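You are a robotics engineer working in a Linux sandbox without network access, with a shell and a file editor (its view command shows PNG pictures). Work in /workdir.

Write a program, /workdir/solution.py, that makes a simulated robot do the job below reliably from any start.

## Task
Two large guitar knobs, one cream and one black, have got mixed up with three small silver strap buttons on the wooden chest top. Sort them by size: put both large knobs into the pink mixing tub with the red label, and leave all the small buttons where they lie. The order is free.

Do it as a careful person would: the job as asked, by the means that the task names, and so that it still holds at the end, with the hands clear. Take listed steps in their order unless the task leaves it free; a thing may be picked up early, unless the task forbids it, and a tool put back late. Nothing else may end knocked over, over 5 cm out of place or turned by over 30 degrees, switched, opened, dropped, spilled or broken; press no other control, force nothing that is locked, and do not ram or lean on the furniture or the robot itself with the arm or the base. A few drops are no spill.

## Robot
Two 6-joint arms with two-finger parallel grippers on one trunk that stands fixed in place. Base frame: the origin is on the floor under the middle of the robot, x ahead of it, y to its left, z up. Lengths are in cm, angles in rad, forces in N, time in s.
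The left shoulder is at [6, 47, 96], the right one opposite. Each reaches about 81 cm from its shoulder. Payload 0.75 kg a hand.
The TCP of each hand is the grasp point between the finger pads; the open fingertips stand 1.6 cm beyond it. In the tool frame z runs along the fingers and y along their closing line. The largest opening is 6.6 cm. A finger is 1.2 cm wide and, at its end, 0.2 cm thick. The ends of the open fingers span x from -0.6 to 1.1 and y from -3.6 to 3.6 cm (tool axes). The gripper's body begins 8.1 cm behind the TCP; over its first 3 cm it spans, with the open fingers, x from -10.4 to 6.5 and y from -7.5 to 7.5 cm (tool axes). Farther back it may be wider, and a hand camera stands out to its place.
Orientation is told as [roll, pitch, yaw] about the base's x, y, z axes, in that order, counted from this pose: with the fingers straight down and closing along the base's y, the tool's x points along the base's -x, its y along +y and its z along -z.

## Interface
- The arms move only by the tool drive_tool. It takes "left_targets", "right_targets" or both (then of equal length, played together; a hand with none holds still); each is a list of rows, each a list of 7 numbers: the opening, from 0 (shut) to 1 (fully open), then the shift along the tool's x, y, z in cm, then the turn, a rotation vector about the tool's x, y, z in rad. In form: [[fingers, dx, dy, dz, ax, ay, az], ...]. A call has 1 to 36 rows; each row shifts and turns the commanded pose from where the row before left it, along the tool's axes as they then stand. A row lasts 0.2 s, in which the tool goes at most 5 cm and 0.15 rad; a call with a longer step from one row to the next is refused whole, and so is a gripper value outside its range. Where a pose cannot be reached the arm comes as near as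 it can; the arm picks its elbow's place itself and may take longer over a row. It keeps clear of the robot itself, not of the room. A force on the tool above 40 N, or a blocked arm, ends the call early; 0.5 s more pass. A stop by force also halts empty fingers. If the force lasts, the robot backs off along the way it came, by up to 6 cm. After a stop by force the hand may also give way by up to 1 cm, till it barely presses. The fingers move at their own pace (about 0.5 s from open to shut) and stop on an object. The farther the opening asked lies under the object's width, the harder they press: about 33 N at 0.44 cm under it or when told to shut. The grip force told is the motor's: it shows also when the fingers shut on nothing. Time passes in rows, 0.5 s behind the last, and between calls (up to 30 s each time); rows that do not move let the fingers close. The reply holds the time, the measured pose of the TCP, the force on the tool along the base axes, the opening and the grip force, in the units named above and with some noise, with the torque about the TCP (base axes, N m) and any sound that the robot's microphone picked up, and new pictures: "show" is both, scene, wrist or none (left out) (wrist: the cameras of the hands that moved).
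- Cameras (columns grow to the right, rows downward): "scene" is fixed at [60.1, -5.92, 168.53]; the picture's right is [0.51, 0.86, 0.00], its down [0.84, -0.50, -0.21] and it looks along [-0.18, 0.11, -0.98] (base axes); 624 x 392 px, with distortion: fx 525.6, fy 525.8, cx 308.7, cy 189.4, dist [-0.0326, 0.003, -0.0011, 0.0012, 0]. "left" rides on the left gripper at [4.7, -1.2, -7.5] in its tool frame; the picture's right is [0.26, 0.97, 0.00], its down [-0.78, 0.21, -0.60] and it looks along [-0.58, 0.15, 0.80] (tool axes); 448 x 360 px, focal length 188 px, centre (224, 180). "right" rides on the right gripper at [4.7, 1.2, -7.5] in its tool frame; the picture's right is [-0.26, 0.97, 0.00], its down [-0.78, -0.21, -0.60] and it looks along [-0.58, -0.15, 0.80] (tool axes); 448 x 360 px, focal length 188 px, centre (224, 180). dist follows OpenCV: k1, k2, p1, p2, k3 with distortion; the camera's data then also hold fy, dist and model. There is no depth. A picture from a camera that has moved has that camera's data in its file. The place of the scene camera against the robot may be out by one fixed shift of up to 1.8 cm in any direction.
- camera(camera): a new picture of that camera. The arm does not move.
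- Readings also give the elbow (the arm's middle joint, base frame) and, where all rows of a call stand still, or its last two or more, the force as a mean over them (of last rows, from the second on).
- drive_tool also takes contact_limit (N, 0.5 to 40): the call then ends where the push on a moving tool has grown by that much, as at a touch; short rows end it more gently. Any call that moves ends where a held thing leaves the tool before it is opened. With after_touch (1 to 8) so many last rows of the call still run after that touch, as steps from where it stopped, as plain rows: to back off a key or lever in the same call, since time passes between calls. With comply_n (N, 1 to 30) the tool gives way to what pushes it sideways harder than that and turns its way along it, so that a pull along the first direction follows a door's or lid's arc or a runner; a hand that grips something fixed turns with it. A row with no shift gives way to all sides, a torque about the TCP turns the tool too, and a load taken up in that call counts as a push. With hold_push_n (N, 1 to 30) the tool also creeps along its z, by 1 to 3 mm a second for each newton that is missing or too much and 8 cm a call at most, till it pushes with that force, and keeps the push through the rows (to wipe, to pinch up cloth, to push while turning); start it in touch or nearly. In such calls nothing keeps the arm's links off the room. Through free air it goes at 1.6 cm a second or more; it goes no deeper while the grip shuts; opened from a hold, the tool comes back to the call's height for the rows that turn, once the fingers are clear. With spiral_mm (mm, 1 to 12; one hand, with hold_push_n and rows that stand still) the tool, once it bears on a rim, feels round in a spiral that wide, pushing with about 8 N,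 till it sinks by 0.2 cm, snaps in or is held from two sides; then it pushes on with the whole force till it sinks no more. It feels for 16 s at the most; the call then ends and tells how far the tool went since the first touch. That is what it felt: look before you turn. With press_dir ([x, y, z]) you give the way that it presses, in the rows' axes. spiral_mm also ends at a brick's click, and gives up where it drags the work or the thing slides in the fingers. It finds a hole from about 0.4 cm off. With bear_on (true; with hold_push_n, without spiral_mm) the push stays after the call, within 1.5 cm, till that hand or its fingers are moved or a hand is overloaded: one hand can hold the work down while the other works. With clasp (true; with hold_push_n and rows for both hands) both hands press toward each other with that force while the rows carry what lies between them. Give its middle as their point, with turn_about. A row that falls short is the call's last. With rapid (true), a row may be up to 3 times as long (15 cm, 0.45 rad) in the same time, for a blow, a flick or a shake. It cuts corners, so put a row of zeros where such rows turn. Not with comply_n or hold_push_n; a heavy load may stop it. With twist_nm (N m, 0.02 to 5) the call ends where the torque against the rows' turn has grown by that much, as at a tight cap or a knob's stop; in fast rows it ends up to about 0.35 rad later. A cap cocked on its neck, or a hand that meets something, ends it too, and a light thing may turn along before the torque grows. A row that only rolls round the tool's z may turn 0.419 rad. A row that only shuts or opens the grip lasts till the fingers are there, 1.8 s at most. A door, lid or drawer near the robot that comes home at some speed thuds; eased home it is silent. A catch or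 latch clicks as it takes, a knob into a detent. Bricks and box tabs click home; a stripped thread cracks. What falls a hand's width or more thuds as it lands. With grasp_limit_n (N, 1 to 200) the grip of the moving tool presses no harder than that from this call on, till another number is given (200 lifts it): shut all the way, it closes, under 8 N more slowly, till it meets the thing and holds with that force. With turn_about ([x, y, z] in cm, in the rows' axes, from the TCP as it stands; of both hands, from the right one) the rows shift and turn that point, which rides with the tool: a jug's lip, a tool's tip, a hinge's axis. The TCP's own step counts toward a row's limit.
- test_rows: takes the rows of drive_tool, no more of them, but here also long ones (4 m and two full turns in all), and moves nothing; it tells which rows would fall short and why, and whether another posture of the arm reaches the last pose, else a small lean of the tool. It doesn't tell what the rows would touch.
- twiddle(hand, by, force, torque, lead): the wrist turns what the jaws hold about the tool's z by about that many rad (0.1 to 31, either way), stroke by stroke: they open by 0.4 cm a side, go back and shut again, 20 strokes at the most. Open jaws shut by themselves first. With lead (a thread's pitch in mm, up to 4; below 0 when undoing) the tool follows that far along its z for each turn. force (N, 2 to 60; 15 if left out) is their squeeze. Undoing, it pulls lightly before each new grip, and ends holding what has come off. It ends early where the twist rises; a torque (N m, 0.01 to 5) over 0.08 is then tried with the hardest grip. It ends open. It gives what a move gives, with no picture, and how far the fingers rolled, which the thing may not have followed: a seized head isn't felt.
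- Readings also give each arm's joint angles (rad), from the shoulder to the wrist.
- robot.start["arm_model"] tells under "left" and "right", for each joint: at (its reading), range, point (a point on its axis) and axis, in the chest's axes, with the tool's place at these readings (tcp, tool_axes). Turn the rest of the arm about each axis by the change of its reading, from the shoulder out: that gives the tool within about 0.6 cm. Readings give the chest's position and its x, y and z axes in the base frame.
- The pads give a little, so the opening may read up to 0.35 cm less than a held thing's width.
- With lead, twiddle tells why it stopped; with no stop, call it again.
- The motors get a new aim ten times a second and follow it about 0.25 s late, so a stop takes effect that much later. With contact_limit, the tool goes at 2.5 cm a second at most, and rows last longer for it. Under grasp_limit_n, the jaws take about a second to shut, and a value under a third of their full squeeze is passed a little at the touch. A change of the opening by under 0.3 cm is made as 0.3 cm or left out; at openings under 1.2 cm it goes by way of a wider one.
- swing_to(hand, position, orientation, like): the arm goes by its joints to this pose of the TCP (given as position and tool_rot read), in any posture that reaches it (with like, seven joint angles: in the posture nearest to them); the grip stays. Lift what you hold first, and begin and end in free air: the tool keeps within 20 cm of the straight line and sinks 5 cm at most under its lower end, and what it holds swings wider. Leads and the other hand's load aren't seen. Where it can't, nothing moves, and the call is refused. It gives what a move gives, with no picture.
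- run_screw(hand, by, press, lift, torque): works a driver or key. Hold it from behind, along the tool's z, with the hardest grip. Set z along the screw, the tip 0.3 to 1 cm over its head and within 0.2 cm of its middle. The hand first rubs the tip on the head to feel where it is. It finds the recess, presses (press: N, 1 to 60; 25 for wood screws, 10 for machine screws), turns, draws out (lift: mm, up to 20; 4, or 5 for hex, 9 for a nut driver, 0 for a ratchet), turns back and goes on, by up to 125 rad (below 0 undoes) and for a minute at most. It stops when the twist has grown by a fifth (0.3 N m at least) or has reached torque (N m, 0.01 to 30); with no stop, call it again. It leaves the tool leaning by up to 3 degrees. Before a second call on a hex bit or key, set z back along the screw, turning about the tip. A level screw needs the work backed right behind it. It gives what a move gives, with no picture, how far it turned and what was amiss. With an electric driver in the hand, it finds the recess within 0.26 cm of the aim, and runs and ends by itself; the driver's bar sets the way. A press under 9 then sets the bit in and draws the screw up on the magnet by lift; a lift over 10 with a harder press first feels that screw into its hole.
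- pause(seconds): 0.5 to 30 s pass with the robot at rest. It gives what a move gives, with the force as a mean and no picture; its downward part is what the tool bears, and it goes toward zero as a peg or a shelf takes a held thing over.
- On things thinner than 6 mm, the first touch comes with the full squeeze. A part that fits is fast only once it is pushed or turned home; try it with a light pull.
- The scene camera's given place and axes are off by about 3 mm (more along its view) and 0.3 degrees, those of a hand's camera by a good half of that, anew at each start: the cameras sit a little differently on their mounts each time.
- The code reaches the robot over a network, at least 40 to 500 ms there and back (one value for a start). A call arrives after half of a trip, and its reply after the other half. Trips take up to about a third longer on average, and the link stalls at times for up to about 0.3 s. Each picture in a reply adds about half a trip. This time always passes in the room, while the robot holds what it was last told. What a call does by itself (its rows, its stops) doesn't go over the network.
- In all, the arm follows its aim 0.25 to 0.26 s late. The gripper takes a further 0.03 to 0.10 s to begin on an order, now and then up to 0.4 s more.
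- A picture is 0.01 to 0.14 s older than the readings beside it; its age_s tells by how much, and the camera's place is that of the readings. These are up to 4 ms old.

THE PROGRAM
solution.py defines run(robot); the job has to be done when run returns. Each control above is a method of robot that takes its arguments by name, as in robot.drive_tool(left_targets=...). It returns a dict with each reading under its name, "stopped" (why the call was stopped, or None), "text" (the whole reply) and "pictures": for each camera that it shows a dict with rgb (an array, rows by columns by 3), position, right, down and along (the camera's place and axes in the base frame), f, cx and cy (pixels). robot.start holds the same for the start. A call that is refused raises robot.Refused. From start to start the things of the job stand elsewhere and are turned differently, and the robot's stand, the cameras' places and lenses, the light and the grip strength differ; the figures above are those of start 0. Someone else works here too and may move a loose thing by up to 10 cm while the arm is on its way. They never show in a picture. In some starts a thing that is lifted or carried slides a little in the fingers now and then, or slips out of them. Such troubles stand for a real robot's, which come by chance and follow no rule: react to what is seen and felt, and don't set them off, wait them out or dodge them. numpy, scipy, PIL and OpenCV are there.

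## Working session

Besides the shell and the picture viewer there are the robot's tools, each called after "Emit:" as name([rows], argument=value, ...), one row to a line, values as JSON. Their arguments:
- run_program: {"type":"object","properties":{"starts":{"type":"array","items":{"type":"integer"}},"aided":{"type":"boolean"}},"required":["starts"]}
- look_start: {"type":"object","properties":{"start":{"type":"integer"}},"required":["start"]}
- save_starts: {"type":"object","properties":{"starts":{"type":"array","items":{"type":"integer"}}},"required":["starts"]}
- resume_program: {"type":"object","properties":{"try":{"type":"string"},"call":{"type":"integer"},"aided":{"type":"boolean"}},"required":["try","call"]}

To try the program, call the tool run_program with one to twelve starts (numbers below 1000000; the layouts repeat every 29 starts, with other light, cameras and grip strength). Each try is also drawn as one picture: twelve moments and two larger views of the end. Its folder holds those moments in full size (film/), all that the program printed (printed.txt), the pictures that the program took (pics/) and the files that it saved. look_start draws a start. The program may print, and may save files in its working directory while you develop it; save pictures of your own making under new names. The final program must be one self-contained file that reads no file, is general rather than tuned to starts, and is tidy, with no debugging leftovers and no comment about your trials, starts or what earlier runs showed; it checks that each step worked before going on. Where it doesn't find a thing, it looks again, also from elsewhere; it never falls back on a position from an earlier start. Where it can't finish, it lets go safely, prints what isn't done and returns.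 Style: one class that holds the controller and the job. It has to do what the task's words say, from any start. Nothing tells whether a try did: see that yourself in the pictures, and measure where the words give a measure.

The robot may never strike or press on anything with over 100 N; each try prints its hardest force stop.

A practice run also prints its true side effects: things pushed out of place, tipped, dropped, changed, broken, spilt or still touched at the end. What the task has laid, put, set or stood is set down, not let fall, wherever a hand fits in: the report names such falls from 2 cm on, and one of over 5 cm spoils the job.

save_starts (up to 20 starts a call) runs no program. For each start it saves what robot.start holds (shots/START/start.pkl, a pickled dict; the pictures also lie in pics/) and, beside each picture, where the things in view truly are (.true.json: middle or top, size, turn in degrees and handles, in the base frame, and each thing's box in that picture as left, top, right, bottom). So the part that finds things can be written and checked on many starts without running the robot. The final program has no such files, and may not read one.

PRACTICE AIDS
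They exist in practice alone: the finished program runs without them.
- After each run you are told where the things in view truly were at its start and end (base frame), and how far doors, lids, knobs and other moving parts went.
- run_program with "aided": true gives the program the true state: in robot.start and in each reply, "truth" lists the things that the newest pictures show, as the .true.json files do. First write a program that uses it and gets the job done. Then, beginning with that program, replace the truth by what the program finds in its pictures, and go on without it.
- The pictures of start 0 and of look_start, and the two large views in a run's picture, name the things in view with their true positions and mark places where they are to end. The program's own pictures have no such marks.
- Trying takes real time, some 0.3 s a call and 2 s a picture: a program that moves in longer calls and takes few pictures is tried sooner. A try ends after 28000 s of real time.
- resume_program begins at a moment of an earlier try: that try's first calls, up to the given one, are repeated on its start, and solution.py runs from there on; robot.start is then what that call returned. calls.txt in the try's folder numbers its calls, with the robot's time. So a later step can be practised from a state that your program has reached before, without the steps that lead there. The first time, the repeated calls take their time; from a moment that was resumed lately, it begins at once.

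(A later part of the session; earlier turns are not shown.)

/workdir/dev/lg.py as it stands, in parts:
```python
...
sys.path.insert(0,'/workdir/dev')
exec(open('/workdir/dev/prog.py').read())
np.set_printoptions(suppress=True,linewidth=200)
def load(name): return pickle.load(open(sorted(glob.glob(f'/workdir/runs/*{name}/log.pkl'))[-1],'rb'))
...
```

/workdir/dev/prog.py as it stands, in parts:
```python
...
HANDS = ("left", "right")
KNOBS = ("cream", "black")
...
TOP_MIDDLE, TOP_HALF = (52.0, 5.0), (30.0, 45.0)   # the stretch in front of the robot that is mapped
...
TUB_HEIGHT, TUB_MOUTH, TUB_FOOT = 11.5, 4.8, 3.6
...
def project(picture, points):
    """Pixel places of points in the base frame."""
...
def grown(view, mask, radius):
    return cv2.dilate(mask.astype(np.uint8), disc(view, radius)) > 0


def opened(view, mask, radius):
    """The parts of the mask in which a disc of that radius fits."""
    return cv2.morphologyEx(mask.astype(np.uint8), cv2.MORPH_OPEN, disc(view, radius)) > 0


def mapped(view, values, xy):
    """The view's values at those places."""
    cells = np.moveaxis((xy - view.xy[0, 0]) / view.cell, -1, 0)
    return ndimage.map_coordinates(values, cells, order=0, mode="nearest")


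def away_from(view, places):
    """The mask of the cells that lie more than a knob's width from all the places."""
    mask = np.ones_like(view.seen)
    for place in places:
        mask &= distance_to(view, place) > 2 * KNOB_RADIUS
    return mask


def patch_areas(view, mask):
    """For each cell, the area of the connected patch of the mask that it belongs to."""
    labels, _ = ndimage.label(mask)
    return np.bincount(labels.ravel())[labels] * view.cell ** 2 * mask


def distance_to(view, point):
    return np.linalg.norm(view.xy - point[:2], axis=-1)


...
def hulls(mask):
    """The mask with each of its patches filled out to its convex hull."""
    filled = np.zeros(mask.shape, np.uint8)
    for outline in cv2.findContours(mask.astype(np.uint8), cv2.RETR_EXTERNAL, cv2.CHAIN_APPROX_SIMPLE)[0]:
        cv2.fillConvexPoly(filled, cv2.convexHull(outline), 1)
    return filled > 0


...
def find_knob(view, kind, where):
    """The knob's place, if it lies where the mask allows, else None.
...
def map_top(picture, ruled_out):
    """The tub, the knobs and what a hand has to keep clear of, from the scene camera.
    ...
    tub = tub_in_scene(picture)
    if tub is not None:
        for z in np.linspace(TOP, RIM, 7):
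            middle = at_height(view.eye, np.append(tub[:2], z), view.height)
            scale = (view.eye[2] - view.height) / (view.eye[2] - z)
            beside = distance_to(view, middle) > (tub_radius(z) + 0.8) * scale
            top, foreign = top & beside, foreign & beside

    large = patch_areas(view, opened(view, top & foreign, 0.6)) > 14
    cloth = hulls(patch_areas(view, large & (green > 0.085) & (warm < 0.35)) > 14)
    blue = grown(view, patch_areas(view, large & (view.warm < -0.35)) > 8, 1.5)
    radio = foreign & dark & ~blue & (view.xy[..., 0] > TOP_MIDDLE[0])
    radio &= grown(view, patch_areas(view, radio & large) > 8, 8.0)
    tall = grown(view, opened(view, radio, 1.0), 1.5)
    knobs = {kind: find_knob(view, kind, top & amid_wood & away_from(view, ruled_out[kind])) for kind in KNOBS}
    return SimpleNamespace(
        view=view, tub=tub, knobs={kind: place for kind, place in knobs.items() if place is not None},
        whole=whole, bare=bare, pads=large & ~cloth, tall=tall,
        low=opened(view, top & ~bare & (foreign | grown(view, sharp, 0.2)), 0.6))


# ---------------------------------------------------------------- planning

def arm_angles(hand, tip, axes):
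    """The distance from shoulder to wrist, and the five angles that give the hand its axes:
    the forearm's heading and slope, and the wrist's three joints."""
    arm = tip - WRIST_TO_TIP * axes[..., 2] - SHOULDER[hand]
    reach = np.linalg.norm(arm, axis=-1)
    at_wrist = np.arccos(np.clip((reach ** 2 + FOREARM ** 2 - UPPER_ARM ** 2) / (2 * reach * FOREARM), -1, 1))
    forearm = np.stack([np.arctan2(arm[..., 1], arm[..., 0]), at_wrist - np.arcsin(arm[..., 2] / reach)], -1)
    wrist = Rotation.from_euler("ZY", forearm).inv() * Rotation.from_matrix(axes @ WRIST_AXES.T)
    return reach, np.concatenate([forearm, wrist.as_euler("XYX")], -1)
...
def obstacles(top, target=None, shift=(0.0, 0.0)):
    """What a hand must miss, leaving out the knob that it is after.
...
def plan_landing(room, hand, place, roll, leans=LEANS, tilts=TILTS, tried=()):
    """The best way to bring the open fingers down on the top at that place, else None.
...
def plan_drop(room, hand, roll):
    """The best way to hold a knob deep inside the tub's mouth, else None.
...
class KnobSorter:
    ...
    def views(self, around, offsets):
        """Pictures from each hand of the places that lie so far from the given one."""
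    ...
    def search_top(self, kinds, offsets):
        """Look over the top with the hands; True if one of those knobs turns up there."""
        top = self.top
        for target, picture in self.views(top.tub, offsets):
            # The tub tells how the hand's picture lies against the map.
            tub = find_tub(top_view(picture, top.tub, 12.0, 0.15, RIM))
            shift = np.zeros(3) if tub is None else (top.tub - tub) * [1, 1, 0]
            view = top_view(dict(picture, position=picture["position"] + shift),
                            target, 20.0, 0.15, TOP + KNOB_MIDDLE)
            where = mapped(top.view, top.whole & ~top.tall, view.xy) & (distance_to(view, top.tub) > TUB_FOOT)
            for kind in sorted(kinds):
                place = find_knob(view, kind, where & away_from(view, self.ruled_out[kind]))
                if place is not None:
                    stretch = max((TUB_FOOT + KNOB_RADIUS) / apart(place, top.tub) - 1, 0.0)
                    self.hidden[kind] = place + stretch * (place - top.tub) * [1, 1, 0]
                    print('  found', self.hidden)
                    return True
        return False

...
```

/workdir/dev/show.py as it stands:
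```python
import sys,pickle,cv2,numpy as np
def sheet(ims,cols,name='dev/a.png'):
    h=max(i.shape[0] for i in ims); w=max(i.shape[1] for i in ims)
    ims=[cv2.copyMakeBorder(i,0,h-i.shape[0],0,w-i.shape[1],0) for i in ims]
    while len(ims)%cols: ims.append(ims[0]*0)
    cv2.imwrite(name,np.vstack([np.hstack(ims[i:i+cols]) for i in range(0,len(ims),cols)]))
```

Emit:
run_program(starts=[4,7,8,10,13,15,17,19], aided=true)

```text
start 4: the program ran to its end; ended at 194 s after 146 calls; force stops 0; side effects: none; picture: runs/014_start4/film.png
truly, at the start (base frame, cm): cream volume knob middle [54.2, 2.7, 75.7], turned 38.0 degrees; stained mixing tub middle [58.9, -14.2, 80.8], turned 27.0 degrees; black volume knob middle [51.2, 13.1, 75.7], turned 137.0 degrees; chrome strap button middle [46.9, 6.6, 75.6], turned 111.0 degrees; chrome strap button middle [66.6, 2.4, 75.6], turned -6.0 degrees; chrome strap button middle [40.9, -2.5, 75.6], turned -123.0 degrees; yellow sanding sponge middle [42.0, -20.0, 76.3]; tack cloth middle [47.0, 32.1, 75.2], its own corners [[34.5, 40.4, 75.1], [38.8, 19.2, 75.1], [59.7, 24.1, 75.3], [55.3, 44.6, 75.1]], 95% lying open; top template chest drawer middle [49.4, 7.0, 64.7], slid to 0.0 (shut 0.0, open 39.3)
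truly, at the end (base frame, cm): cream volume knob middle [57.1, -15.4, 76.4], turned -165.0 degrees; stained mixing tub middle [58.9, -14.2, 80.8], turned 27.0 degrees; black volume knob middle [60.2, -13.4, 76.1], turned 136.0 degrees; chrome strap button middle [46.9, 6.6, 75.6], turned 111.0 degrees; chrome strap button middle [66.6, 2.4, 75.6], turned -6.0 degrees; chrome strap button middle [40.9, -2.5, 75.6], turned -123.0 degrees; tack cloth middle [47.0, 32.1, 75.2], its own corners [[34.5, 40.4, 75.1], [38.8, 19.2, 75.1], [59.7, 24.1, 75.3], [55.3, 44.6, 75.1]], 95% lying open; yellow sanding sponge middle [42.0, -20.0, 76.3]
truly, parts that move: top template chest drawer slides from 0 (shut) to 393 (open) mm: 0 at the start, 0 to 0 on the way, 0 at the end; shop radio volume knob turns from 0 (shut) to 270 (open) degrees: 0 at the start, 0 to 0 on the way, 0 at the end; shop radio tuning knob turns from 0 (shut) to 270 (open) degrees: 0 at the start, 0 to 0 on the way, 0 at the end; second template chest drawer slides from 0 (shut) to 393 (open) mm: 0 at the start, 0 to 0 on the way, 0 at the end; third template chest drawer slides from 0 (shut) to 393 (open) mm: 0 at the start, 0 to 0 on the way, 0 at the end
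l black False [20.  0.] 0.1Setback: the black knob isn't where it was
r cream True [34.  5.] 2.6  z0.8 [0.04 0.01] w2.27
l black False [20.  0.] 0.1  z0.2 [-0.03 -0.  ] w2.4
r black True [24.  0.] 0.1  z0.5 [-0.09  0.05] w2.24
Setback: stopped in row 5 (right hand): the held thing left the tool; the commanded pose is now the measured one
r black True [22.  0.] 0.3  z0.5 [0.01 0.29] w2.37
The cream knob is in the tub.
The black knob is in the tub.

start 7: the program ran to its end; ended at 102 s after 80 calls; force stops 0; side effects: none; picture: runs/014_start7/film.png
truly, at the start (base frame, cm): cream volume knob middle [45.8, 9.3, 75.7], turned 96.0 degrees; stained mixing tub middle [52.3, -3.0, 80.8], turned -102.0 degrees; black volume knob middle [56.5, 16.1, 75.7], turned 169.0 degrees; chrome strap button middle [39.2, 14.0, 75.6], turned -109.0 degrees; chrome strap button middle [61.9, 1.4, 75.6], turned 21.0 degrees; chrome strap button middle [37.0, 1.1, 75.6], turned 118.0 degrees; yellow sanding sponge middle [37.0, -20.0, 76.3]; tack cloth middle [42.0, 32.1, 75.2], its own corners [[29.5, 40.4, 75.1], [33.8, 19.2, 75.1], [54.7, 24.1, 75.3], [50.3, 44.6, 75.1]], 95% lying open; red wiping rag middle [70.0, 23.5, 116.3], its own corners [[68.7, 33.5, 106.4], [69.0, 14.3, 106.6], [70.9, 14.4, 106.8], [70.5, 33.1, 107.1]], 8% lying open; shop radio tuning knob middle [65.1, 0.1, 80.6], turned to 0.0 degrees (shut 0.0, open 270.0); shop radio volume knob middle [65.1, 4.8, 80.6], turned to 0.0 degrees (shut 0.0, open 270.0); top template chest drawer middle [44.4, 7.0, 64.7], slid to 0.0 (shut 0.0, open 39.3)
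truly, at the end (base frame, cm): cream volume knob middle [52.5, -4.2, 76.1], turned 168.0 degrees; stained mixing tub middle [52.3, -2.9, 80.8], turned -102.0 degrees; black volume knob middle [52.5, -1.1, 76.1], turned 150.0 degrees; chrome strap button middle [39.2, 14.0, 75.6], turned -109.0 degrees; chrome strap button middle [61.9, 1.4, 75.6], turned 21.0 degrees; chrome strap button middle [37.0, 1.1, 75.6], turned 118.0 degrees; tack cloth middle [42.0, 32.1, 75.2], its own corners [[29.5, 40.4, 75.1], [33.8, 19.2, 75.1], [54.7, 24.1, 75.3], [50.3, 44.6, 75.1]], 95% lying open; yellow sanding sponge middle [37.0, -20.0, 76.3]; red wiping rag middle [70.0, 23.5, 116.3], its own corners [[68.7, 33.5, 106.4], [69.0, 14.3, 106.6], [70.9, 14.4, 106.8], [70.5, 33.1, 107.1]], 8% lying open
truly, parts that move: shop radio tuning knob turns from 0 (shut) to 270 (open) degrees: 0 at the start, 0 to 0 on the way, 0 at the end; shop radio volume knob turns from 0 (shut) to 270 (open) degrees: 0 at the start, 0 to 0 on the way, 0 at the end; top template chest drawer slides from 0 (shut) to 393 (open) mm: 0 at the start, 0 to 0 on the way, 0 at the end; second template chest drawer slides from 0 (shut) to 393 (open) mm: 0 at the start, 0 to 0 on the way, 0 at the end
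l cream True [20.  0.] 0.1  z-0.1 [ 0.09 -0.08] w2.44
l black True [20.  0.] 0.0  z0.0 [-0.11  0.2 ] w2.37
The cream knob is in the tub.
The black knob is in the tub.

start 8: the program ran to its end; ended at 317 s after 225 calls; force stops 0; side effects: none; picture: runs/014_start8/film.png
truly, at the start (base frame, cm): cream volume knob middle [45.7, -6.4, 75.7], turned -152.0 degrees; stained mixing tub middle [57.2, -14.8, 80.8], turned -171.0 degrees; black volume knob middle [46.2, 10.3, 75.7], turned -88.0 degrees; chrome strap button middle [36.1, 10.5, 75.6], turned 14.0 degrees; chrome strap button middle [59.3, 1.1, 75.6], turned 179.0 degrees; chrome strap button middle [42.9, -1.4, 75.6], turned -138.0 degrees; yellow sanding sponge middle [37.0, -20.0, 76.3]; tack cloth middle [42.0, 32.1, 75.2], its own corners [[29.5, 40.4, 75.1], [33.8, 19.2, 75.1], [54.7, 24.1, 75.3], [50.3, 44.6, 75.1]], 95% lying open; shop radio tuning knob middle [65.1, 0.1, 80.6], turned to 0.0 degrees (shut 0.0, open 270.0)
truly, at the end (base frame, cm): cream volume knob middle [57.7, -16.6, 76.1], turned -125.0 degrees; stained mixing tub middle [57.4, -14.8, 80.8], turned -169.0 degrees; black volume knob middle [58.7, -14.1, 76.1], turned 111.0 degrees; chrome strap button middle [36.1, 10.5, 75.6], turned 14.0 degrees; chrome strap button middle [59.3, 1.1, 75.6], turned 179.0 degrees; chrome strap button middle [42.9, -1.4, 75.6], turned -138.0 degrees; tack cloth middle [42.0, 32.1, 75.2], its own corners [[29.5, 40.4, 75.1], [33.8, 19.2, 75.1], [54.7, 24.1, 75.3], [50.3, 44.6, 75.1]], 95% lying open; yellow sanding sponge middle [37.0, -20.0, 76.3]; red wiping rag middle [70.0, 23.5, 116.3], its own corners [[68.6, 33.5, 106.4], [69.0, 14.3, 106.6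], [70.9, 14.4, 106.8], [70.5, 33.2, 107.1]], 8% lying open
truly, parts that move: shop radio tuning knob turns from 0 (shut) to 270 (open) degrees: 0 at the start, 0 to 0 on the way, 0 at the end; shop radio volume knob turns from 0 (shut) to 270 (open) degrees: 0 at the start, 0 to 0 on the way, 0 at the end; top template chest drawer slides from 0 (shut) to 393 (open) mm: 0 at the start, 0 to 0 on the way, 0 at the end; second template chest drawer slides from 0 (shut) to 393 (open) mm: 0 at the start, 0 to 0 on the way, 0 at the end; third template chest drawer slides from 0 (shut) to 393 (open) mm: 0 at the start, 0 to 0 on the way, 0 at the end
r cream True [20.  0.] 0.2  z0.1 [-0.15 -0.06] w1.58
  z0.1 [-0.22  0.18]  z0.1 [-0.11 -0.04] w0.0
  z0.1 [-0.19 -0.27] w1.27
Setback: stopped in row 4 (right hand): the held thing left the tool; the commanded pose is now the measured one
r cream True [20.  0.] 0.3  z0.2 [-0.01  0.08] w2.4
r black True [37.  0.] 2.5  z0.3 [-0.09 -0.01] w1.92
  z0.3 [0.13 0.62] w2.35
Setback: stopped in row 5 (right hand): the held thing left the tool; the commanded pose is now the measured one
Setback: the knob isn't in the right hand
r black True [34.  0.] 0.9  z0.1 [ 0.01 -0.08] w2.26
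Setback: the tub doesn't stay in its place
Setback: stopped in row 7 (right hand): the held thing left the tool; the commanded pose is now the measured one
r black True [34.  0.] 0.9  z0.4 [ 0.05 -0.21] w2.28
The cream knob is in the tub.
The black knob is in the tub.

start 10: the program ran to its end; ended at 120 s after 87 calls; force stops 0; side effects: none; picture: runs/014_start10/film.png
truly, at the start (base frame, cm): cream volume knob middle [46.1, -2.5, 75.7], turned 65.0 degrees; stained mixing tub middle [52.2, -14.3, 80.8], turned 98.0 degrees; black volume knob middle [49.0, 8.4, 75.7], turned 17.0 degrees; chrome strap button middle [39.7, 11.3, 75.6], turned 13.0 degrees; chrome strap button middle [55.9, 6.5, 75.6], turned -96.0 degrees; chrome strap button middle [37.0, -2.1, 75.6], turned 17.0 degrees; yellow sanding sponge middle [37.0, -25.0, 76.3]; tack cloth middle [42.0, 27.1, 75.2], its own corners [[29.5, 35.4, 75.1], [33.8, 14.2, 75.1], [54.7, 19.1, 75.3], [50.3, 39.6, 75.1]], 95% lying open; top template chest drawer middle [44.4, 2.0, 64.7], slid to 0.0 (shut 0.0, open 39.3); red wiping rag middle [70.0, 18.5, 116.3], its own corners [[68.6, 28.5, 106.4], [69.0, 9.3, 106.6], [70.9, 9.4, 106.8], [70.5, 28.2, 107.1]], 8% lying open
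truly, at the end (base frame, cm): cream volume knob middle [51.6, -13.9, 76.1], turned 47.0 degrees; stained mixing tub middle [52.3, -14.3, 80.8], turned 98.0 degrees; black volume knob middle [52.6, -16.7, 76.1], turned -141.0 degrees; chrome strap button middle [39.7, 11.3, 75.6], turned 13.0 degrees; chrome strap button middle [55.9, 6.5, 75.6], turned -96.0 degrees; chrome strap button middle [37.0, -2.1, 75.6], turned 17.0 degrees; tack cloth middle [42.0, 27.1, 75.2], its own corners [[29.5, 35.4, 75.1], [33.8, 14.2, 75.1], [54.7, 19.1, 75.3], [50.3, 39.6, 75.1]], 95% lying open; yellow sanding sponge middle [37.0, -25.0, 76.3]; red wiping rag middle [70.0, 18.5, 116.3], its own corners [[68.6, 28.5, 106.4], [69.0, 9.3, 106.6], [70.9, 9.4, 106.8], [70.5, 28.2, 107.1]], 8% lying open
truly, parts that move: top template chest drawer slides from 0 (shut) to 393 (open) mm: 0 at the start, 0 to 0 on the way, 0 at the end; shop radio tuning knob turns from 0 (shut) to 270 (open) degrees: 0 at the start, 0 to 0 on the way, 0 at the end; shop radio volume knob turns from 0 (shut) to 270 (open) degrees: 0 at the start, 0 to 0 on the way, 0 at the end; second template chest drawer slides from 0 (shut) to 393 (open) mm: 0 at the start, 0 to 0 on the way, 0 at the end; third template chest drawer slides from 0 (shut) to 393 (open) mm: 0 at the start, 0 to 0 on the way, 0 at the end
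r cream True [20.  0.] 0.2Setback: the right hand doesn't see the cream knob
r cream True [20.  0.] 0.0  z-0.2 [-0.1   0.15] w2.31
r black True [37.  0.] 1.5  z-0.1 [0.15 0.06] w2.37
The cream knob is in the tub.
The black knob is in the tub.

start 13: the program ran to its end; ended at 412 s after 260 calls; force stops 0; side effects: none; picture: runs/014_start13/film.png
truly, at the start (base frame, cm): cream volume knob middle [47.7, -1.6, 75.7], turned -105.0 degrees; stained mixing tub middle [55.6, -14.3, 80.8], turned 16.0 degrees; black volume knob middle [60.0, 15.9, 75.7], turned -169.0 degrees; chrome strap button middle [43.5, 13.4, 75.6], turned 99.0 degrees; chrome strap button middle [63.4, 1.0, 75.6], turned 121.0 degrees; chrome strap button middle [44.4, -5.7, 75.6], turned -124.0 degrees; yellow sanding sponge middle [37.0, -20.0, 76.3]; tack cloth middle [42.0, 32.1, 75.2], its own corners [[29.5, 40.4, 75.1], [33.8, 19.2, 75.1], [54.7, 24.1, 75.3], [50.3, 44.6, 75.1]], 95% lying open; shop radio tuning knob middle [65.1, 0.1, 80.6], turned to 0.0 degrees (shut 0.0, open 270.0)
truly, at the end (base frame, cm): cream volume knob middle [55.8, -14.0, 76.1], turned -101.0 degrees; stained mixing tub middle [55.6, -14.3, 80.8], turned 16.0 degrees; black volume knob middle [60.0, 15.9, 75.7], turned -169.0 degrees; chrome strap button middle [43.5, 13.4, 75.6], turned 99.0 degrees; chrome strap button middle [63.4, 1.0, 75.6], turned 121.0 degrees; chrome strap button middle [44.4, -5.7, 75.6], turned -124.0 degrees; tack cloth middle [42.0, 32.1, 75.2], its own corners [[29.5, 40.4, 75.1], [33.8, 19.2, 75.1], [54.7, 24.1, 75.3], [50.3, 44.6, 75.1]], 95% lying open; yellow sanding sponge middle [37.0, -20.0, 76.3]
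truly, parts that move: shop radio tuning knob turns from 0 (shut) to 270 (open) degrees: 0 at the start, 0 to 0 on the way, 0 at the end; shop radio volume knob turns from 0 (shut) to 270 (open) degrees: 0 at the start, 0 to 0 on the way, 0 at the end; top template chest drawer slides from 0 (shut) to 393 (open) mm: 0 at the start, 0 to 0 on the way, 0 at the end; second template chest drawer slides from 0 (shut) to 393 (open) mm: 0 at the start, 0 to 0 on the way, 0 at the end; third template chest drawer slides from 0 (shut) to 393 (open) mm: 0 at the start, 0 to 0 on the way, 0 at the end
r cream True [22.  0.] 0.3Setback: the cream knob isn't where it was
r cream True [34.  0.] 0.9  z-0.1 [0.29 0.22]  z-0.1 [ 0.18 -0.35] w2.41
Setback: neither hand reaches the black knob
  found {'black': array([ 64.26139655, -15.57724352,  75.45      ])}
Setback: neither hand reaches the black knob
  found {'black': array([65.56223544,  0.33175828, 75.45      ])}
Setback: neither hand reaches the black knob
  found {'black': array([ 68.09854853, -14.82317564,  75.45      ])}
Setback: neither hand reaches the black knob
Setback: no camera sees the black knob
Setback: no camera sees the black knob
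Setback: no camera sees the black knob
The cream knob is in the tub.
Not done: the black knob isn't known to be in the tub.

start 15: the program ran to its end; ended at 208 s after 116 calls; force stops 0; side effects: none; picture: runs/014_start15/film.png
truly, at the start (base frame, cm): cream volume knob middle [47.8, 0.3, 75.7], turned -121.0 degrees; stained mixing tub middle [51.3, -10.2, 80.8], turned -73.0 degrees; black volume knob middle [47.5, 15.9, 75.7], turned -157.0 degrees; chrome strap button middle [37.6, 13.4, 75.6], turned 117.0 degrees; chrome strap button middle [60.5, 4.7, 75.6], turned -171.0 degrees; chrome strap button middle [38.4, -0.5, 75.6], turned 107.0 degrees; tack cloth middle [42.0, 32.1, 75.2], its own corners [[29.5, 40.4, 75.1], [33.8, 19.2, 75.1], [54.7, 24.1, 75.3], [50.3, 44.6, 75.1]], 95% lying open; yellow sanding sponge middle [37.0, -20.0, 76.3]; shop radio volume knob middle [65.1, 4.8, 80.6], turned to 0.0 degrees (shut 0.0, open 270.0); top template chest drawer middle [44.4, 7.0, 64.7], slid to 0.0 (shut 0.0, open 39.3); shop radio tuning knob middle [65.1, 0.1, 80.6], turned to 0.0 degrees (shut 0.0, open 270.0); shop radio middle [70.2, 10.0, 84.6], turned -90.0 degrees
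truly, at the end (base frame, cm): cream volume knob middle [54.8, -16.4, 76.1], turned -146.0 degrees; stained mixing tub middle [53.4, -16.4, 80.8], turned -74.0 degrees; black volume knob middle [52.8, -14.7, 76.1], turned 128.0 degrees; chrome strap button middle [37.6, 13.4, 75.6], turned 117.0 degrees; chrome strap button middle [60.5, 4.7, 75.6], turned -171.0 degrees; chrome strap button middle [38.4, -0.5, 75.6], turned 107.0 degrees; tack cloth middle [42.0, 32.1, 75.2], its own corners [[29.5, 40.4, 75.1], [33.8, 19.2, 75.1], [54.7, 24.1, 75.3], [50.3, 44.6, 75.1]], 95% lying open; yellow sanding sponge middle [37.0, -20.0, 76.3]
truly, parts that move: shop radio volume knob turns from 0 (shut) to 270 (open) degrees: 0 at the start, 0 to 0 on the way, 0 at the end; top template chest drawer slides from 0 (shut) to 393 (open) mm: 0 at the start, 0 to 0 on the way, 0 at the end; shop radio tuning knob turns from 0 (shut) to 270 (open) degrees: 0 at the start, 0 to 0 on the way, 0 at the end; second template chest drawer slides from 0 (shut) to 393 (open) mm: 0 at the start, 0 to 0 on the way, 0 at the end; third template chest drawer slides from 0 (shut) to 393 (open) mm: 0 at the start, 0 to 0 on the way, 0 at the end
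r cream True [34.  0.] 0.8Setback: the tub isn't where it was
r cream True [24.  0.] 0.1  z0.1 [-0.03 -0.1 ] w2.27
l black False [17.  0.] 0.1  z0.1 [0.13 0.03] w2.43
r black True [22.  0.] 0.0  z0.1 [-0.02 -0.32] w2.32
The cream knob is in the tub.
The black knob is in the tub.

start 17: the program ran to its end; ended at 236 s after 175 calls; force stops 0; side effects: none; picture: runs/014_start17/film.png
truly, at the start (base frame, cm): cream volume knob middle [52.4, 4.3, 75.7], turned -9.0 degrees; stained mixing tub middle [55.1, -14.2, 80.8], turned -117.0 degrees; black volume knob middle [51.1, 13.3, 75.7], turned -51.0 degrees; chrome strap button middle [39.2, 14.0, 75.6], turned 160.0 degrees; chrome strap button middle [57.6, -0.9, 75.6], turned -34.0 degrees; chrome strap button middle [43.8, 0.0, 75.6], turned -156.0 degrees; yellow sanding sponge middle [37.0, -20.0, 76.3]; tack cloth middle [42.0, 32.1, 75.2], its own corners [[29.5, 40.4, 75.1], [33.8, 19.2, 75.1], [54.7, 24.1, 75.3], [50.3, 44.6, 75.1]], 95% lying open; red wiping rag middle [70.0, 23.5, 116.3], its own corners [[68.6, 33.5, 106.4], [69.0, 14.3, 106.6], [70.9, 14.4, 106.8], [70.5, 33.2, 107.1]], 8% lying open; shop radio volume knob middle [65.1, 4.8, 80.6], turned to 0.0 degrees (shut 0.0, open 270.0); top template chest drawer middle [44.4, 7.0, 64.7], slid to 0.0 (shut 0.0, open 39.3); shop radio tuning knob middle [65.1, 0.1, 80.6], turned to 0.0 degrees (shut 0.0, open 270.0); shop radio middle [70.2, 10.0, 84.6], turned -90.0 degrees
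truly, at the end (base frame, cm): cream volume knob middle [57.0, -13.5, 76.1], turned -107.0 degrees; stained mixing tub middle [55.1, -14.2, 80.8], turned -117.0 degrees; black volume knob middle [54.6, -14.3, 76.1], turned -74.0 degrees; chrome strap button middle [39.2, 14.0, 75.6], turned 160.0 degrees; chrome strap button middle [57.6, -0.9, 75.6], turned -34.0 degrees; chrome strap button middle [43.8, 0.0, 75.6], turned -156.0 degrees; tack cloth middle [42.0, 32.1, 75.2], its own corners [[29.5, 40.4, 75.1], [33.8, 19.2, 75.1], [54.7, 24.1, 75.3], [50.3, 44.6, 75.1]], 95% lying open; yellow sanding sponge middle [37.0, -20.0, 76.3]; red wiping rag middle [70.0, 23.5, 116.3], its own corners [[68.6, 33.5, 106.4], [69.0, 14.3, 106.6], [70.9, 14.4, 106.8], [70.5, 33.2, 107.1]], 8% lying open
truly, parts that move: shop radio volume knob turns from 0 (shut) to 270 (open) degrees: 0 at the start, 0 to 0 on the way, 0 at the end; top template chest drawer slides from 0 (shut) to 393 (open) mm: 0 at the start, 0 to 0 on the way, 0 at the end; shop radio tuning knob turns from 0 (shut) to 270 (open) degrees: 0 at the start, 0 to 0 on the way, 0 at the end; second template chest drawer slides from 0 (shut) to 393 (open) mm: 0 at the start, 0 to 0 on the way, 0 at the end; third template chest drawer slides from 0 (shut) to 393 (open) mm: 0 at the start, 0 to 0 on the way, 0 at the end
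r cream True [37.  0.] 1.3Setback: the right hand doesn't see the cream knob
l black False [20.  0.] 0.1  z0.2 [0.05 0.23] w2.43
r black True [24.  0.] 0.0  z0.0 [-0.12  0.07] w2.07
  z0.0 [0.37 0.32]  z0.0 [0.   0.02] w2.38
l cream False [37.  0.] 0.8  z0.7 [-0.22 -0.03] w2.34
r cream True [17.  0.] 0.1  z0.1 [-0.02  0.  ] w2.36
The cream knob is in the tub.
The black knob is in the tub.

start 19: the program ran to its end; ended at 228 s after 152 calls; force stops 0; side effects: none; picture: runs/014_start19/film.png
truly, at the start (base frame, cm): cream volume knob middle [51.9, 10.1, 75.7], turned 5.0 degrees; stained mixing tub middle [56.9, -3.0, 80.8], turned -21.0 degrees; black volume knob middle [56.3, 12.9, 75.7], turned 69.0 degrees; chrome strap button middle [49.4, 16.4, 75.6], turned 44.0 degrees; chrome strap button middle [60.8, 5.8, 75.6], turned -113.0 degrees; chrome strap button middle [36.1, 4.4, 75.6], turned -142.0 degrees; yellow sanding sponge middle [37.0, -15.0, 76.3]; tack cloth middle [42.0, 37.1, 75.2], its own corners [[29.5, 45.4, 75.1], [33.8, 24.2, 75.1], [54.7, 29.1, 75.3], [50.3, 49.6, 75.1]], 95% lying open; shop radio volume knob middle [65.1, 9.8, 80.6], turned to 0.0 degrees (shut 0.0, open 270.0); red wiping rag middle [70.0, 28.5, 116.3], its own corners [[68.6, 38.5, 106.4], [69.0, 19.3, 106.6], [70.9, 19.4, 106.8], [70.5, 38.2, 107.1]], 8% lying open; shop radio tuning knob middle [65.1, 5.1, 80.6], turned to 0.0 degrees (shut 0.0, open 270.0); top template chest drawer middle [44.4, 12.0, 64.7], slid to 0.0 (shut 0.0, open 39.3); shop radio middle [70.2, 15.0, 84.6], turned -90.0 degrees
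truly, at the end (base frame, cm): cream volume knob middle [57.6, -4.0, 76.1], turned -32.0 degrees; stained mixing tub middle [56.8, -2.9, 80.8], turned -21.0 degrees; black volume knob middle [59.1, -2.1, 76.4], turned -19.0 degrees; chrome strap button middle [49.4, 16.4, 75.6], turned 44.0 degrees; chrome strap button middle [60.8, 5.8, 75.6], turned -113.0 degrees; chrome strap button middle [36.1, 4.4, 75.6], turned -142.0 degrees; tack cloth middle [42.0, 37.1, 75.2], its own corners [[29.5, 45.4, 75.1], [33.8, 24.2, 75.1], [54.7, 29.1, 75.3], [50.3, 49.6, 75.1]], 95% lying open; red wiping rag middle [70.0, 28.5, 116.3], its own corners [[68.6, 38.5, 106.4], [69.0, 19.3, 106.6], [70.9, 19.4, 106.8], [70.5, 38.2, 107.1]], 8% lying open; yellow sanding sponge middle [37.0, -15.0, 76.3]
truly, parts that move: shop radio volume knob turns from 0 (shut) to 270 (open) degrees: 0 at the start, 0 to 0 on the way, 0 at the end; shop radio tuning knob turns from 0 (shut) to 270 (open) degrees: 0 at the start, 0 to 0 on the way, 0 at the end; top template chest drawer slides from 0 (shut) to 393 (open) mm: 0 at the start, 0 to 0 on the way, 0 at the end; second template chest drawer slides from 0 (shut) to 393 (open) mm: 0 at the start, 0 to 0 on the way, 0 at the end; third template chest drawer slides from 0 (shut) to 393 (open) mm: 0 at the start, 0 to 0 on the way, 0 at the end
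l cream True [22.  0.] 0.3  z-0.0 [ 0.23 -0.22]  z-0.0 [0.1  0.11] w2.37
l black True [20.  0.] 0.0  z0.3 [ 0.05 -0.33] w2.33
Setback: stopped in row 5 (left hand): the held thing left the tool; the commanded pose is now the measured one
l black True [17.  0.] 0.3  z0.0 [ 0.18 -0.17] w2.41
The cream knob is in the tub.
The black knob is in the tub.
```

```bash
cd /workdir; cat > dev/t_map.py <<'E'
import sys;sys.path.insert(0,'/workdir/dev')
from lg import *
from show import sheet
def draw(pic,top):
    v=top.view; px=project(pic,np.dstack([v.xy,np.full(v.xy.shape[:2],v.height)])).astype('f')
    im=cv2.remap(pic['rgb'][...,::-1].copy(),px,None,1); im=cv2.resize(im,None,fx=2,fy=2)
    for m,c in((top.low,(255,0,0)),(top.pads,(0,255,0)),(top.tall,(0,0,255)),(top.whole,(255,255,255))):
        cv2.drawContours(im,cv2.findContours(cv2.resize(m.astype('uint8'),None,fx=2,fy=2,interpolation=0),cv2.RETR_LIST,1)[0],-1,c,1)
    for p in list(top.knobs.values())+[top.tub]:
        cv2.circle(im,tuple(((p[:2]-v.xy[0,0])/v.cell*2)[::-1].astype(int)),3,(0,255,255),-1)
    return im
if __name__=='__main__':
    ims=[]
    for a in sys.argv[1:]:
        name,i=a.split(':'); L=load(name)
        i=[j for j,x in enumerate(L) if x[0].endswith('survey/picture')][int(i)]
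        pic=L[i][3]['pictures']['scene']; top=map_top(pic,dict(cream=[],black=[])); print(top.knobs,top.tub); ims.append(draw(pic,top))
    sheet(ims,2,'/workdir/dev/a.png')
E
python3 dev/t_map.py 014_start13:0 014_start13:2
```

```text
{'cream': array([46.50839695, -0.79541985, 75.45      ]), 'black': array([58.8619469 , 16.73097345, 75.45      ])} [ 54.50394234 -13.69306691  86.5       ]
{'black': array([58.87192982, 16.73508772, 75.45      ])} [ 54.50099639 -13.70501282  86.5       ]
```

View /workdir/dev/a.png

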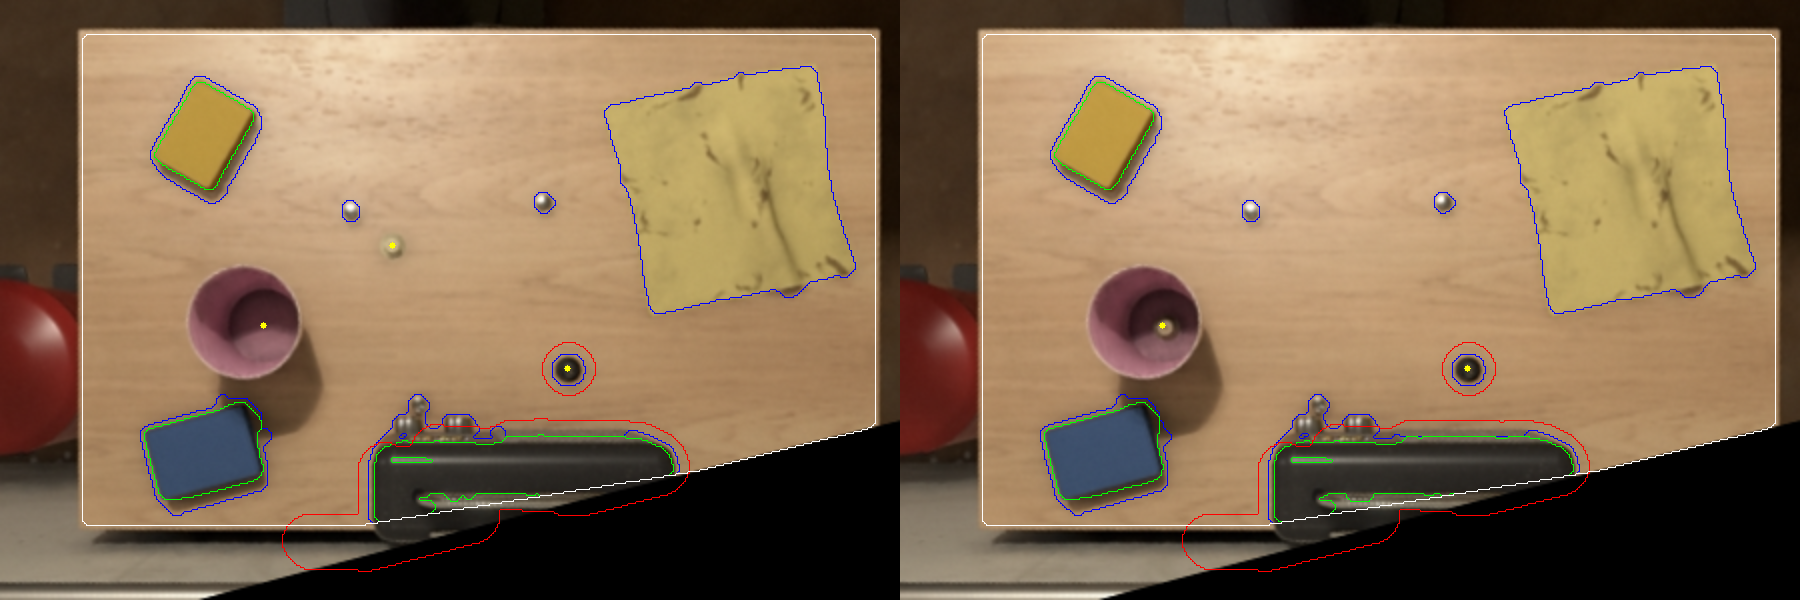

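```bash
cd /workdir; python3 - <<'E'
s=open('dev/prog.py').read()
def rep(a,b,n=1):
    global s
    assert s.count(a)==n,(a,s.count(a))
    s=s.replace(a,b)
a=s.index("    large = patch_areas(view, opened(view, top & foreign"); b=s.index("# ---------------------------------------------------------------- planning")
s=s[:a]+'''    knobs = {kind: find_knob(view, kind, top & amid_wood & away_from(view, ruled_out[kind])) for kind in KNOBS}
    knobs = {kind: place for kind, place in knobs.items() if place is not None}

    low = opened(view, top & ~bare & (foreign | grown(view, sharp, 0.2)), 0.6)
    large = patch_areas(view, opened(view, top & foreign, 0.6)) > 14
    cloth = hulls(patch_areas(view, large & (green > 0.085) & (warm < 0.35)) > 14)
    blue = grown(view, patch_areas(view, large & (view.warm < -0.35)) > 8, 1.5)
    radio = foreign & dark & ~blue & (view.xy[..., 0] > TOP_MIDDLE[0])
    radio = opened(view, radio & grown(view, patch_areas(view, radio & large) > 8, 8.0), 1.0)
    radio &= patch_areas(view, radio) > 10
    # The radio's own knobs stand out from its front.
    tall = grown(view, radio, 1.5) | (grown(view, radio, 2.6) & low & away_from(view, knobs.values()))
    return SimpleNamespace(view=view, tub=tub, knobs=knobs, whole=whole, bare=bare,
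                           low=low, pads=large & ~cloth, tall=tall)


'''+s[b:]
rep("where = mapped(top.view, top.whole & ~top.tall, view.xy) & (distance_to(view, top.tub) > TUB_FOOT)",
    "where = mapped(top.view, open_top, view.xy) & (distance_to(view, top.tub) > TUB_FOOT)")
rep('''        top = self.top
        for target, picture in self.views(top.tub, offsets):''','''        top = self.top
        open_top = top.whole & ~grown(top.view, top.tall | top.pads, 1.0)
        for target, picture in self.views(top.tub, offsets):''')
open('dev/prog.py','w').write(s)
E
cat > dev/t_all.py <<'E'
import sys;sys.path.insert(0,'/workdir/dev')
from t_map import *
ims=[]
for n in range(40):
    st=pickle.load(open(f'/workdir/shots/{n}/start.pkl','rb')); pic=st['pictures']['scene']
    top=map_top(pic,dict(cream=[],black=[])); o=f'{n} tall {top.tall.sum()*.04:.0f}'
    if top.tub is None: print(n,'no tub'); continue
    dr={h:plan_drop(obstacles(top),h,0.) for h in HANDS}
    o+=' drop '+' '.join(f'{h[0]}{p.cost:.1f}/{p.inside[2]:.1f}' for h,p in dr.items() if p)
    for k,pl in top.knobs.items():
        ps={h:plan_landing(obstacles(top,k),h,pl,0.) for h in HANDS}
        o+=f' {k} '+' '.join(f'{h[0]}{p.cost:.1f}' for h,p in ps.items() if p)
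    print(o); ims.append(cv2.resize(draw(pic,top)[250:,100:800],None,fx=.45,fy=.45,interpolation=cv2.INTER_AREA))
sheet(ims,6,'/workdir/dev/a.png')
E
python3 dev/t_all.py
```

```text
0 tall 375 drop l6.8/-0.0 r3.9/-0.5 cream l0.2 r0.3 black l0.1
1 tall 0 drop r2.1/-2.0 cream l1.0 r0.1 black l0.1 r0.8
2 tall 546 drop r2.5/-2.0 cream l0.2 r0.5 black l0.1
3 tall 362 drop r3.9/-0.5 cream l11.5 r4.1 black l0.7
4 tall 164 drop r3.0/-1.5 cream l0.2 r2.7 black l0.1
5 tall 308 drop r2.3/-2.0 cream l0.2 r0.6 black l0.1
6 tall 492 drop r2.3/-2.0 cream l0.2 r0.4 black l0.1 r10.5
7 tall 292 drop l4.1/-0.5 r3.1/-1.5 cream l0.1 r1.3 black l0.1
8 tall 415 drop r2.7/-1.5 cream l0.5 r0.3 black l0.1 r2.6
9 tall 620 drop l7.1/-0.0 r2.3/-2.0 cream l0.2 r0.4 black l0.1
10 tall 477 drop r2.3/-2.0 cream l0.2 r0.1 black l0.1 r1.4
11 tall 607 drop r2.3/-2.0 cream l0.3 r1.8 black l0.1
12 tall 184 drop r3.1/-1.5 cream l0.5 r1.1 black l0.1
13 tall 376 drop r2.3/-2.0 cream l0.3 r0.2 black l0.3
14 tall 372 drop l11.0/0.0 r2.3/-2.0 cream l0.1 r0.3 black l0.1
15 tall 274 drop l7.5/-0.0 r2.3/-2.0 cream l0.2 r0.8 black l0.1
16 tall 666 drop l7.3/-0.0 r3.2/-1.5 cream l0.2 r3.4 black l0.1
17 tall 645 drop r2.3/-2.0 cream l0.1 r1.3 black l0.1
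18 tall 275 drop l8.4/-0.0 r4.6/0.0 cream l0.1 r0.8 black l0.2
19 tall 568 drop l6.6/-0.0 r4.3/-0.5 cream l0.2 black l0.3
20 tall 225 drop r2.3/-2.0 cream l0.1 r0.7 black l0.2 r6.3
21 tall 423 drop l4.9/0.0 r3.3/-1.0 cream l0.1 r10.3 black l0.1
22 tall 325 drop r2.1/-2.0 cream l1.3 r0.1 black l0.1 r0.8
23 tall 552 drop r2.3/-2.0 cream l0.2 r1.3 black l0.1
24 tall 266 drop l4.7/0.0 r2.9/-1.5 cream l0.1 r6.2 black l0.1 r10.4
25 tall 391 drop l11.0/0.0 r3.6/-1.0 cream l0.6 r5.9 black l0.2 r10.3
26 tall 649 drop l4.7/0.0 r3.5/-1.0 cream l0.1 r11.6 black l0.1
27 tall 322 drop r4.2/-0.5 cream l0.5 black l0.1
28 tall 577 drop l5.6/0.0 r2.9/-1.5 cream l0.2 r5.7 black l0.1
29 tall 236 drop l9.5/-0.0 r3.8/-0.5 cream l0.3 r0.2 black l0.1
30 tall 605 drop r2.1/-2.0 cream l1.8 r0.1 black l0.1 r0.9
31 tall 334 drop r2.3/-2.0 cream l0.2 r0.4 black l0.1 r19.5
32 tall 346 drop r3.9/-0.5 cream r3.5 black l1.2
33 tall 351 drop r3.0/-1.5 cream l0.3 r2.2 black l0.1
34 tall 733 drop r2.4/-2.0 cream l0.2 r0.8 black l0.1
35 tall 192 drop r2.3/-2.0 cream l0.3 r0.2 black l0.2 r4.3
36 tall 538 drop l4.5/-0.5 r3.5/-1.0 cream l0.1 r2.3 black l0.1
37 tall 231 drop r2.5/-2.0 cream l0.7 r0.3 black l0.1 r1.1
38 tall 0 drop l8.5/-0.0 r2.3/-2.0 cream l0.1 r0.4 black l0.1
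39 tall 235 drop r2.3/-2.0 cream l0.2 r0.2 black l0.1 r3.8
```

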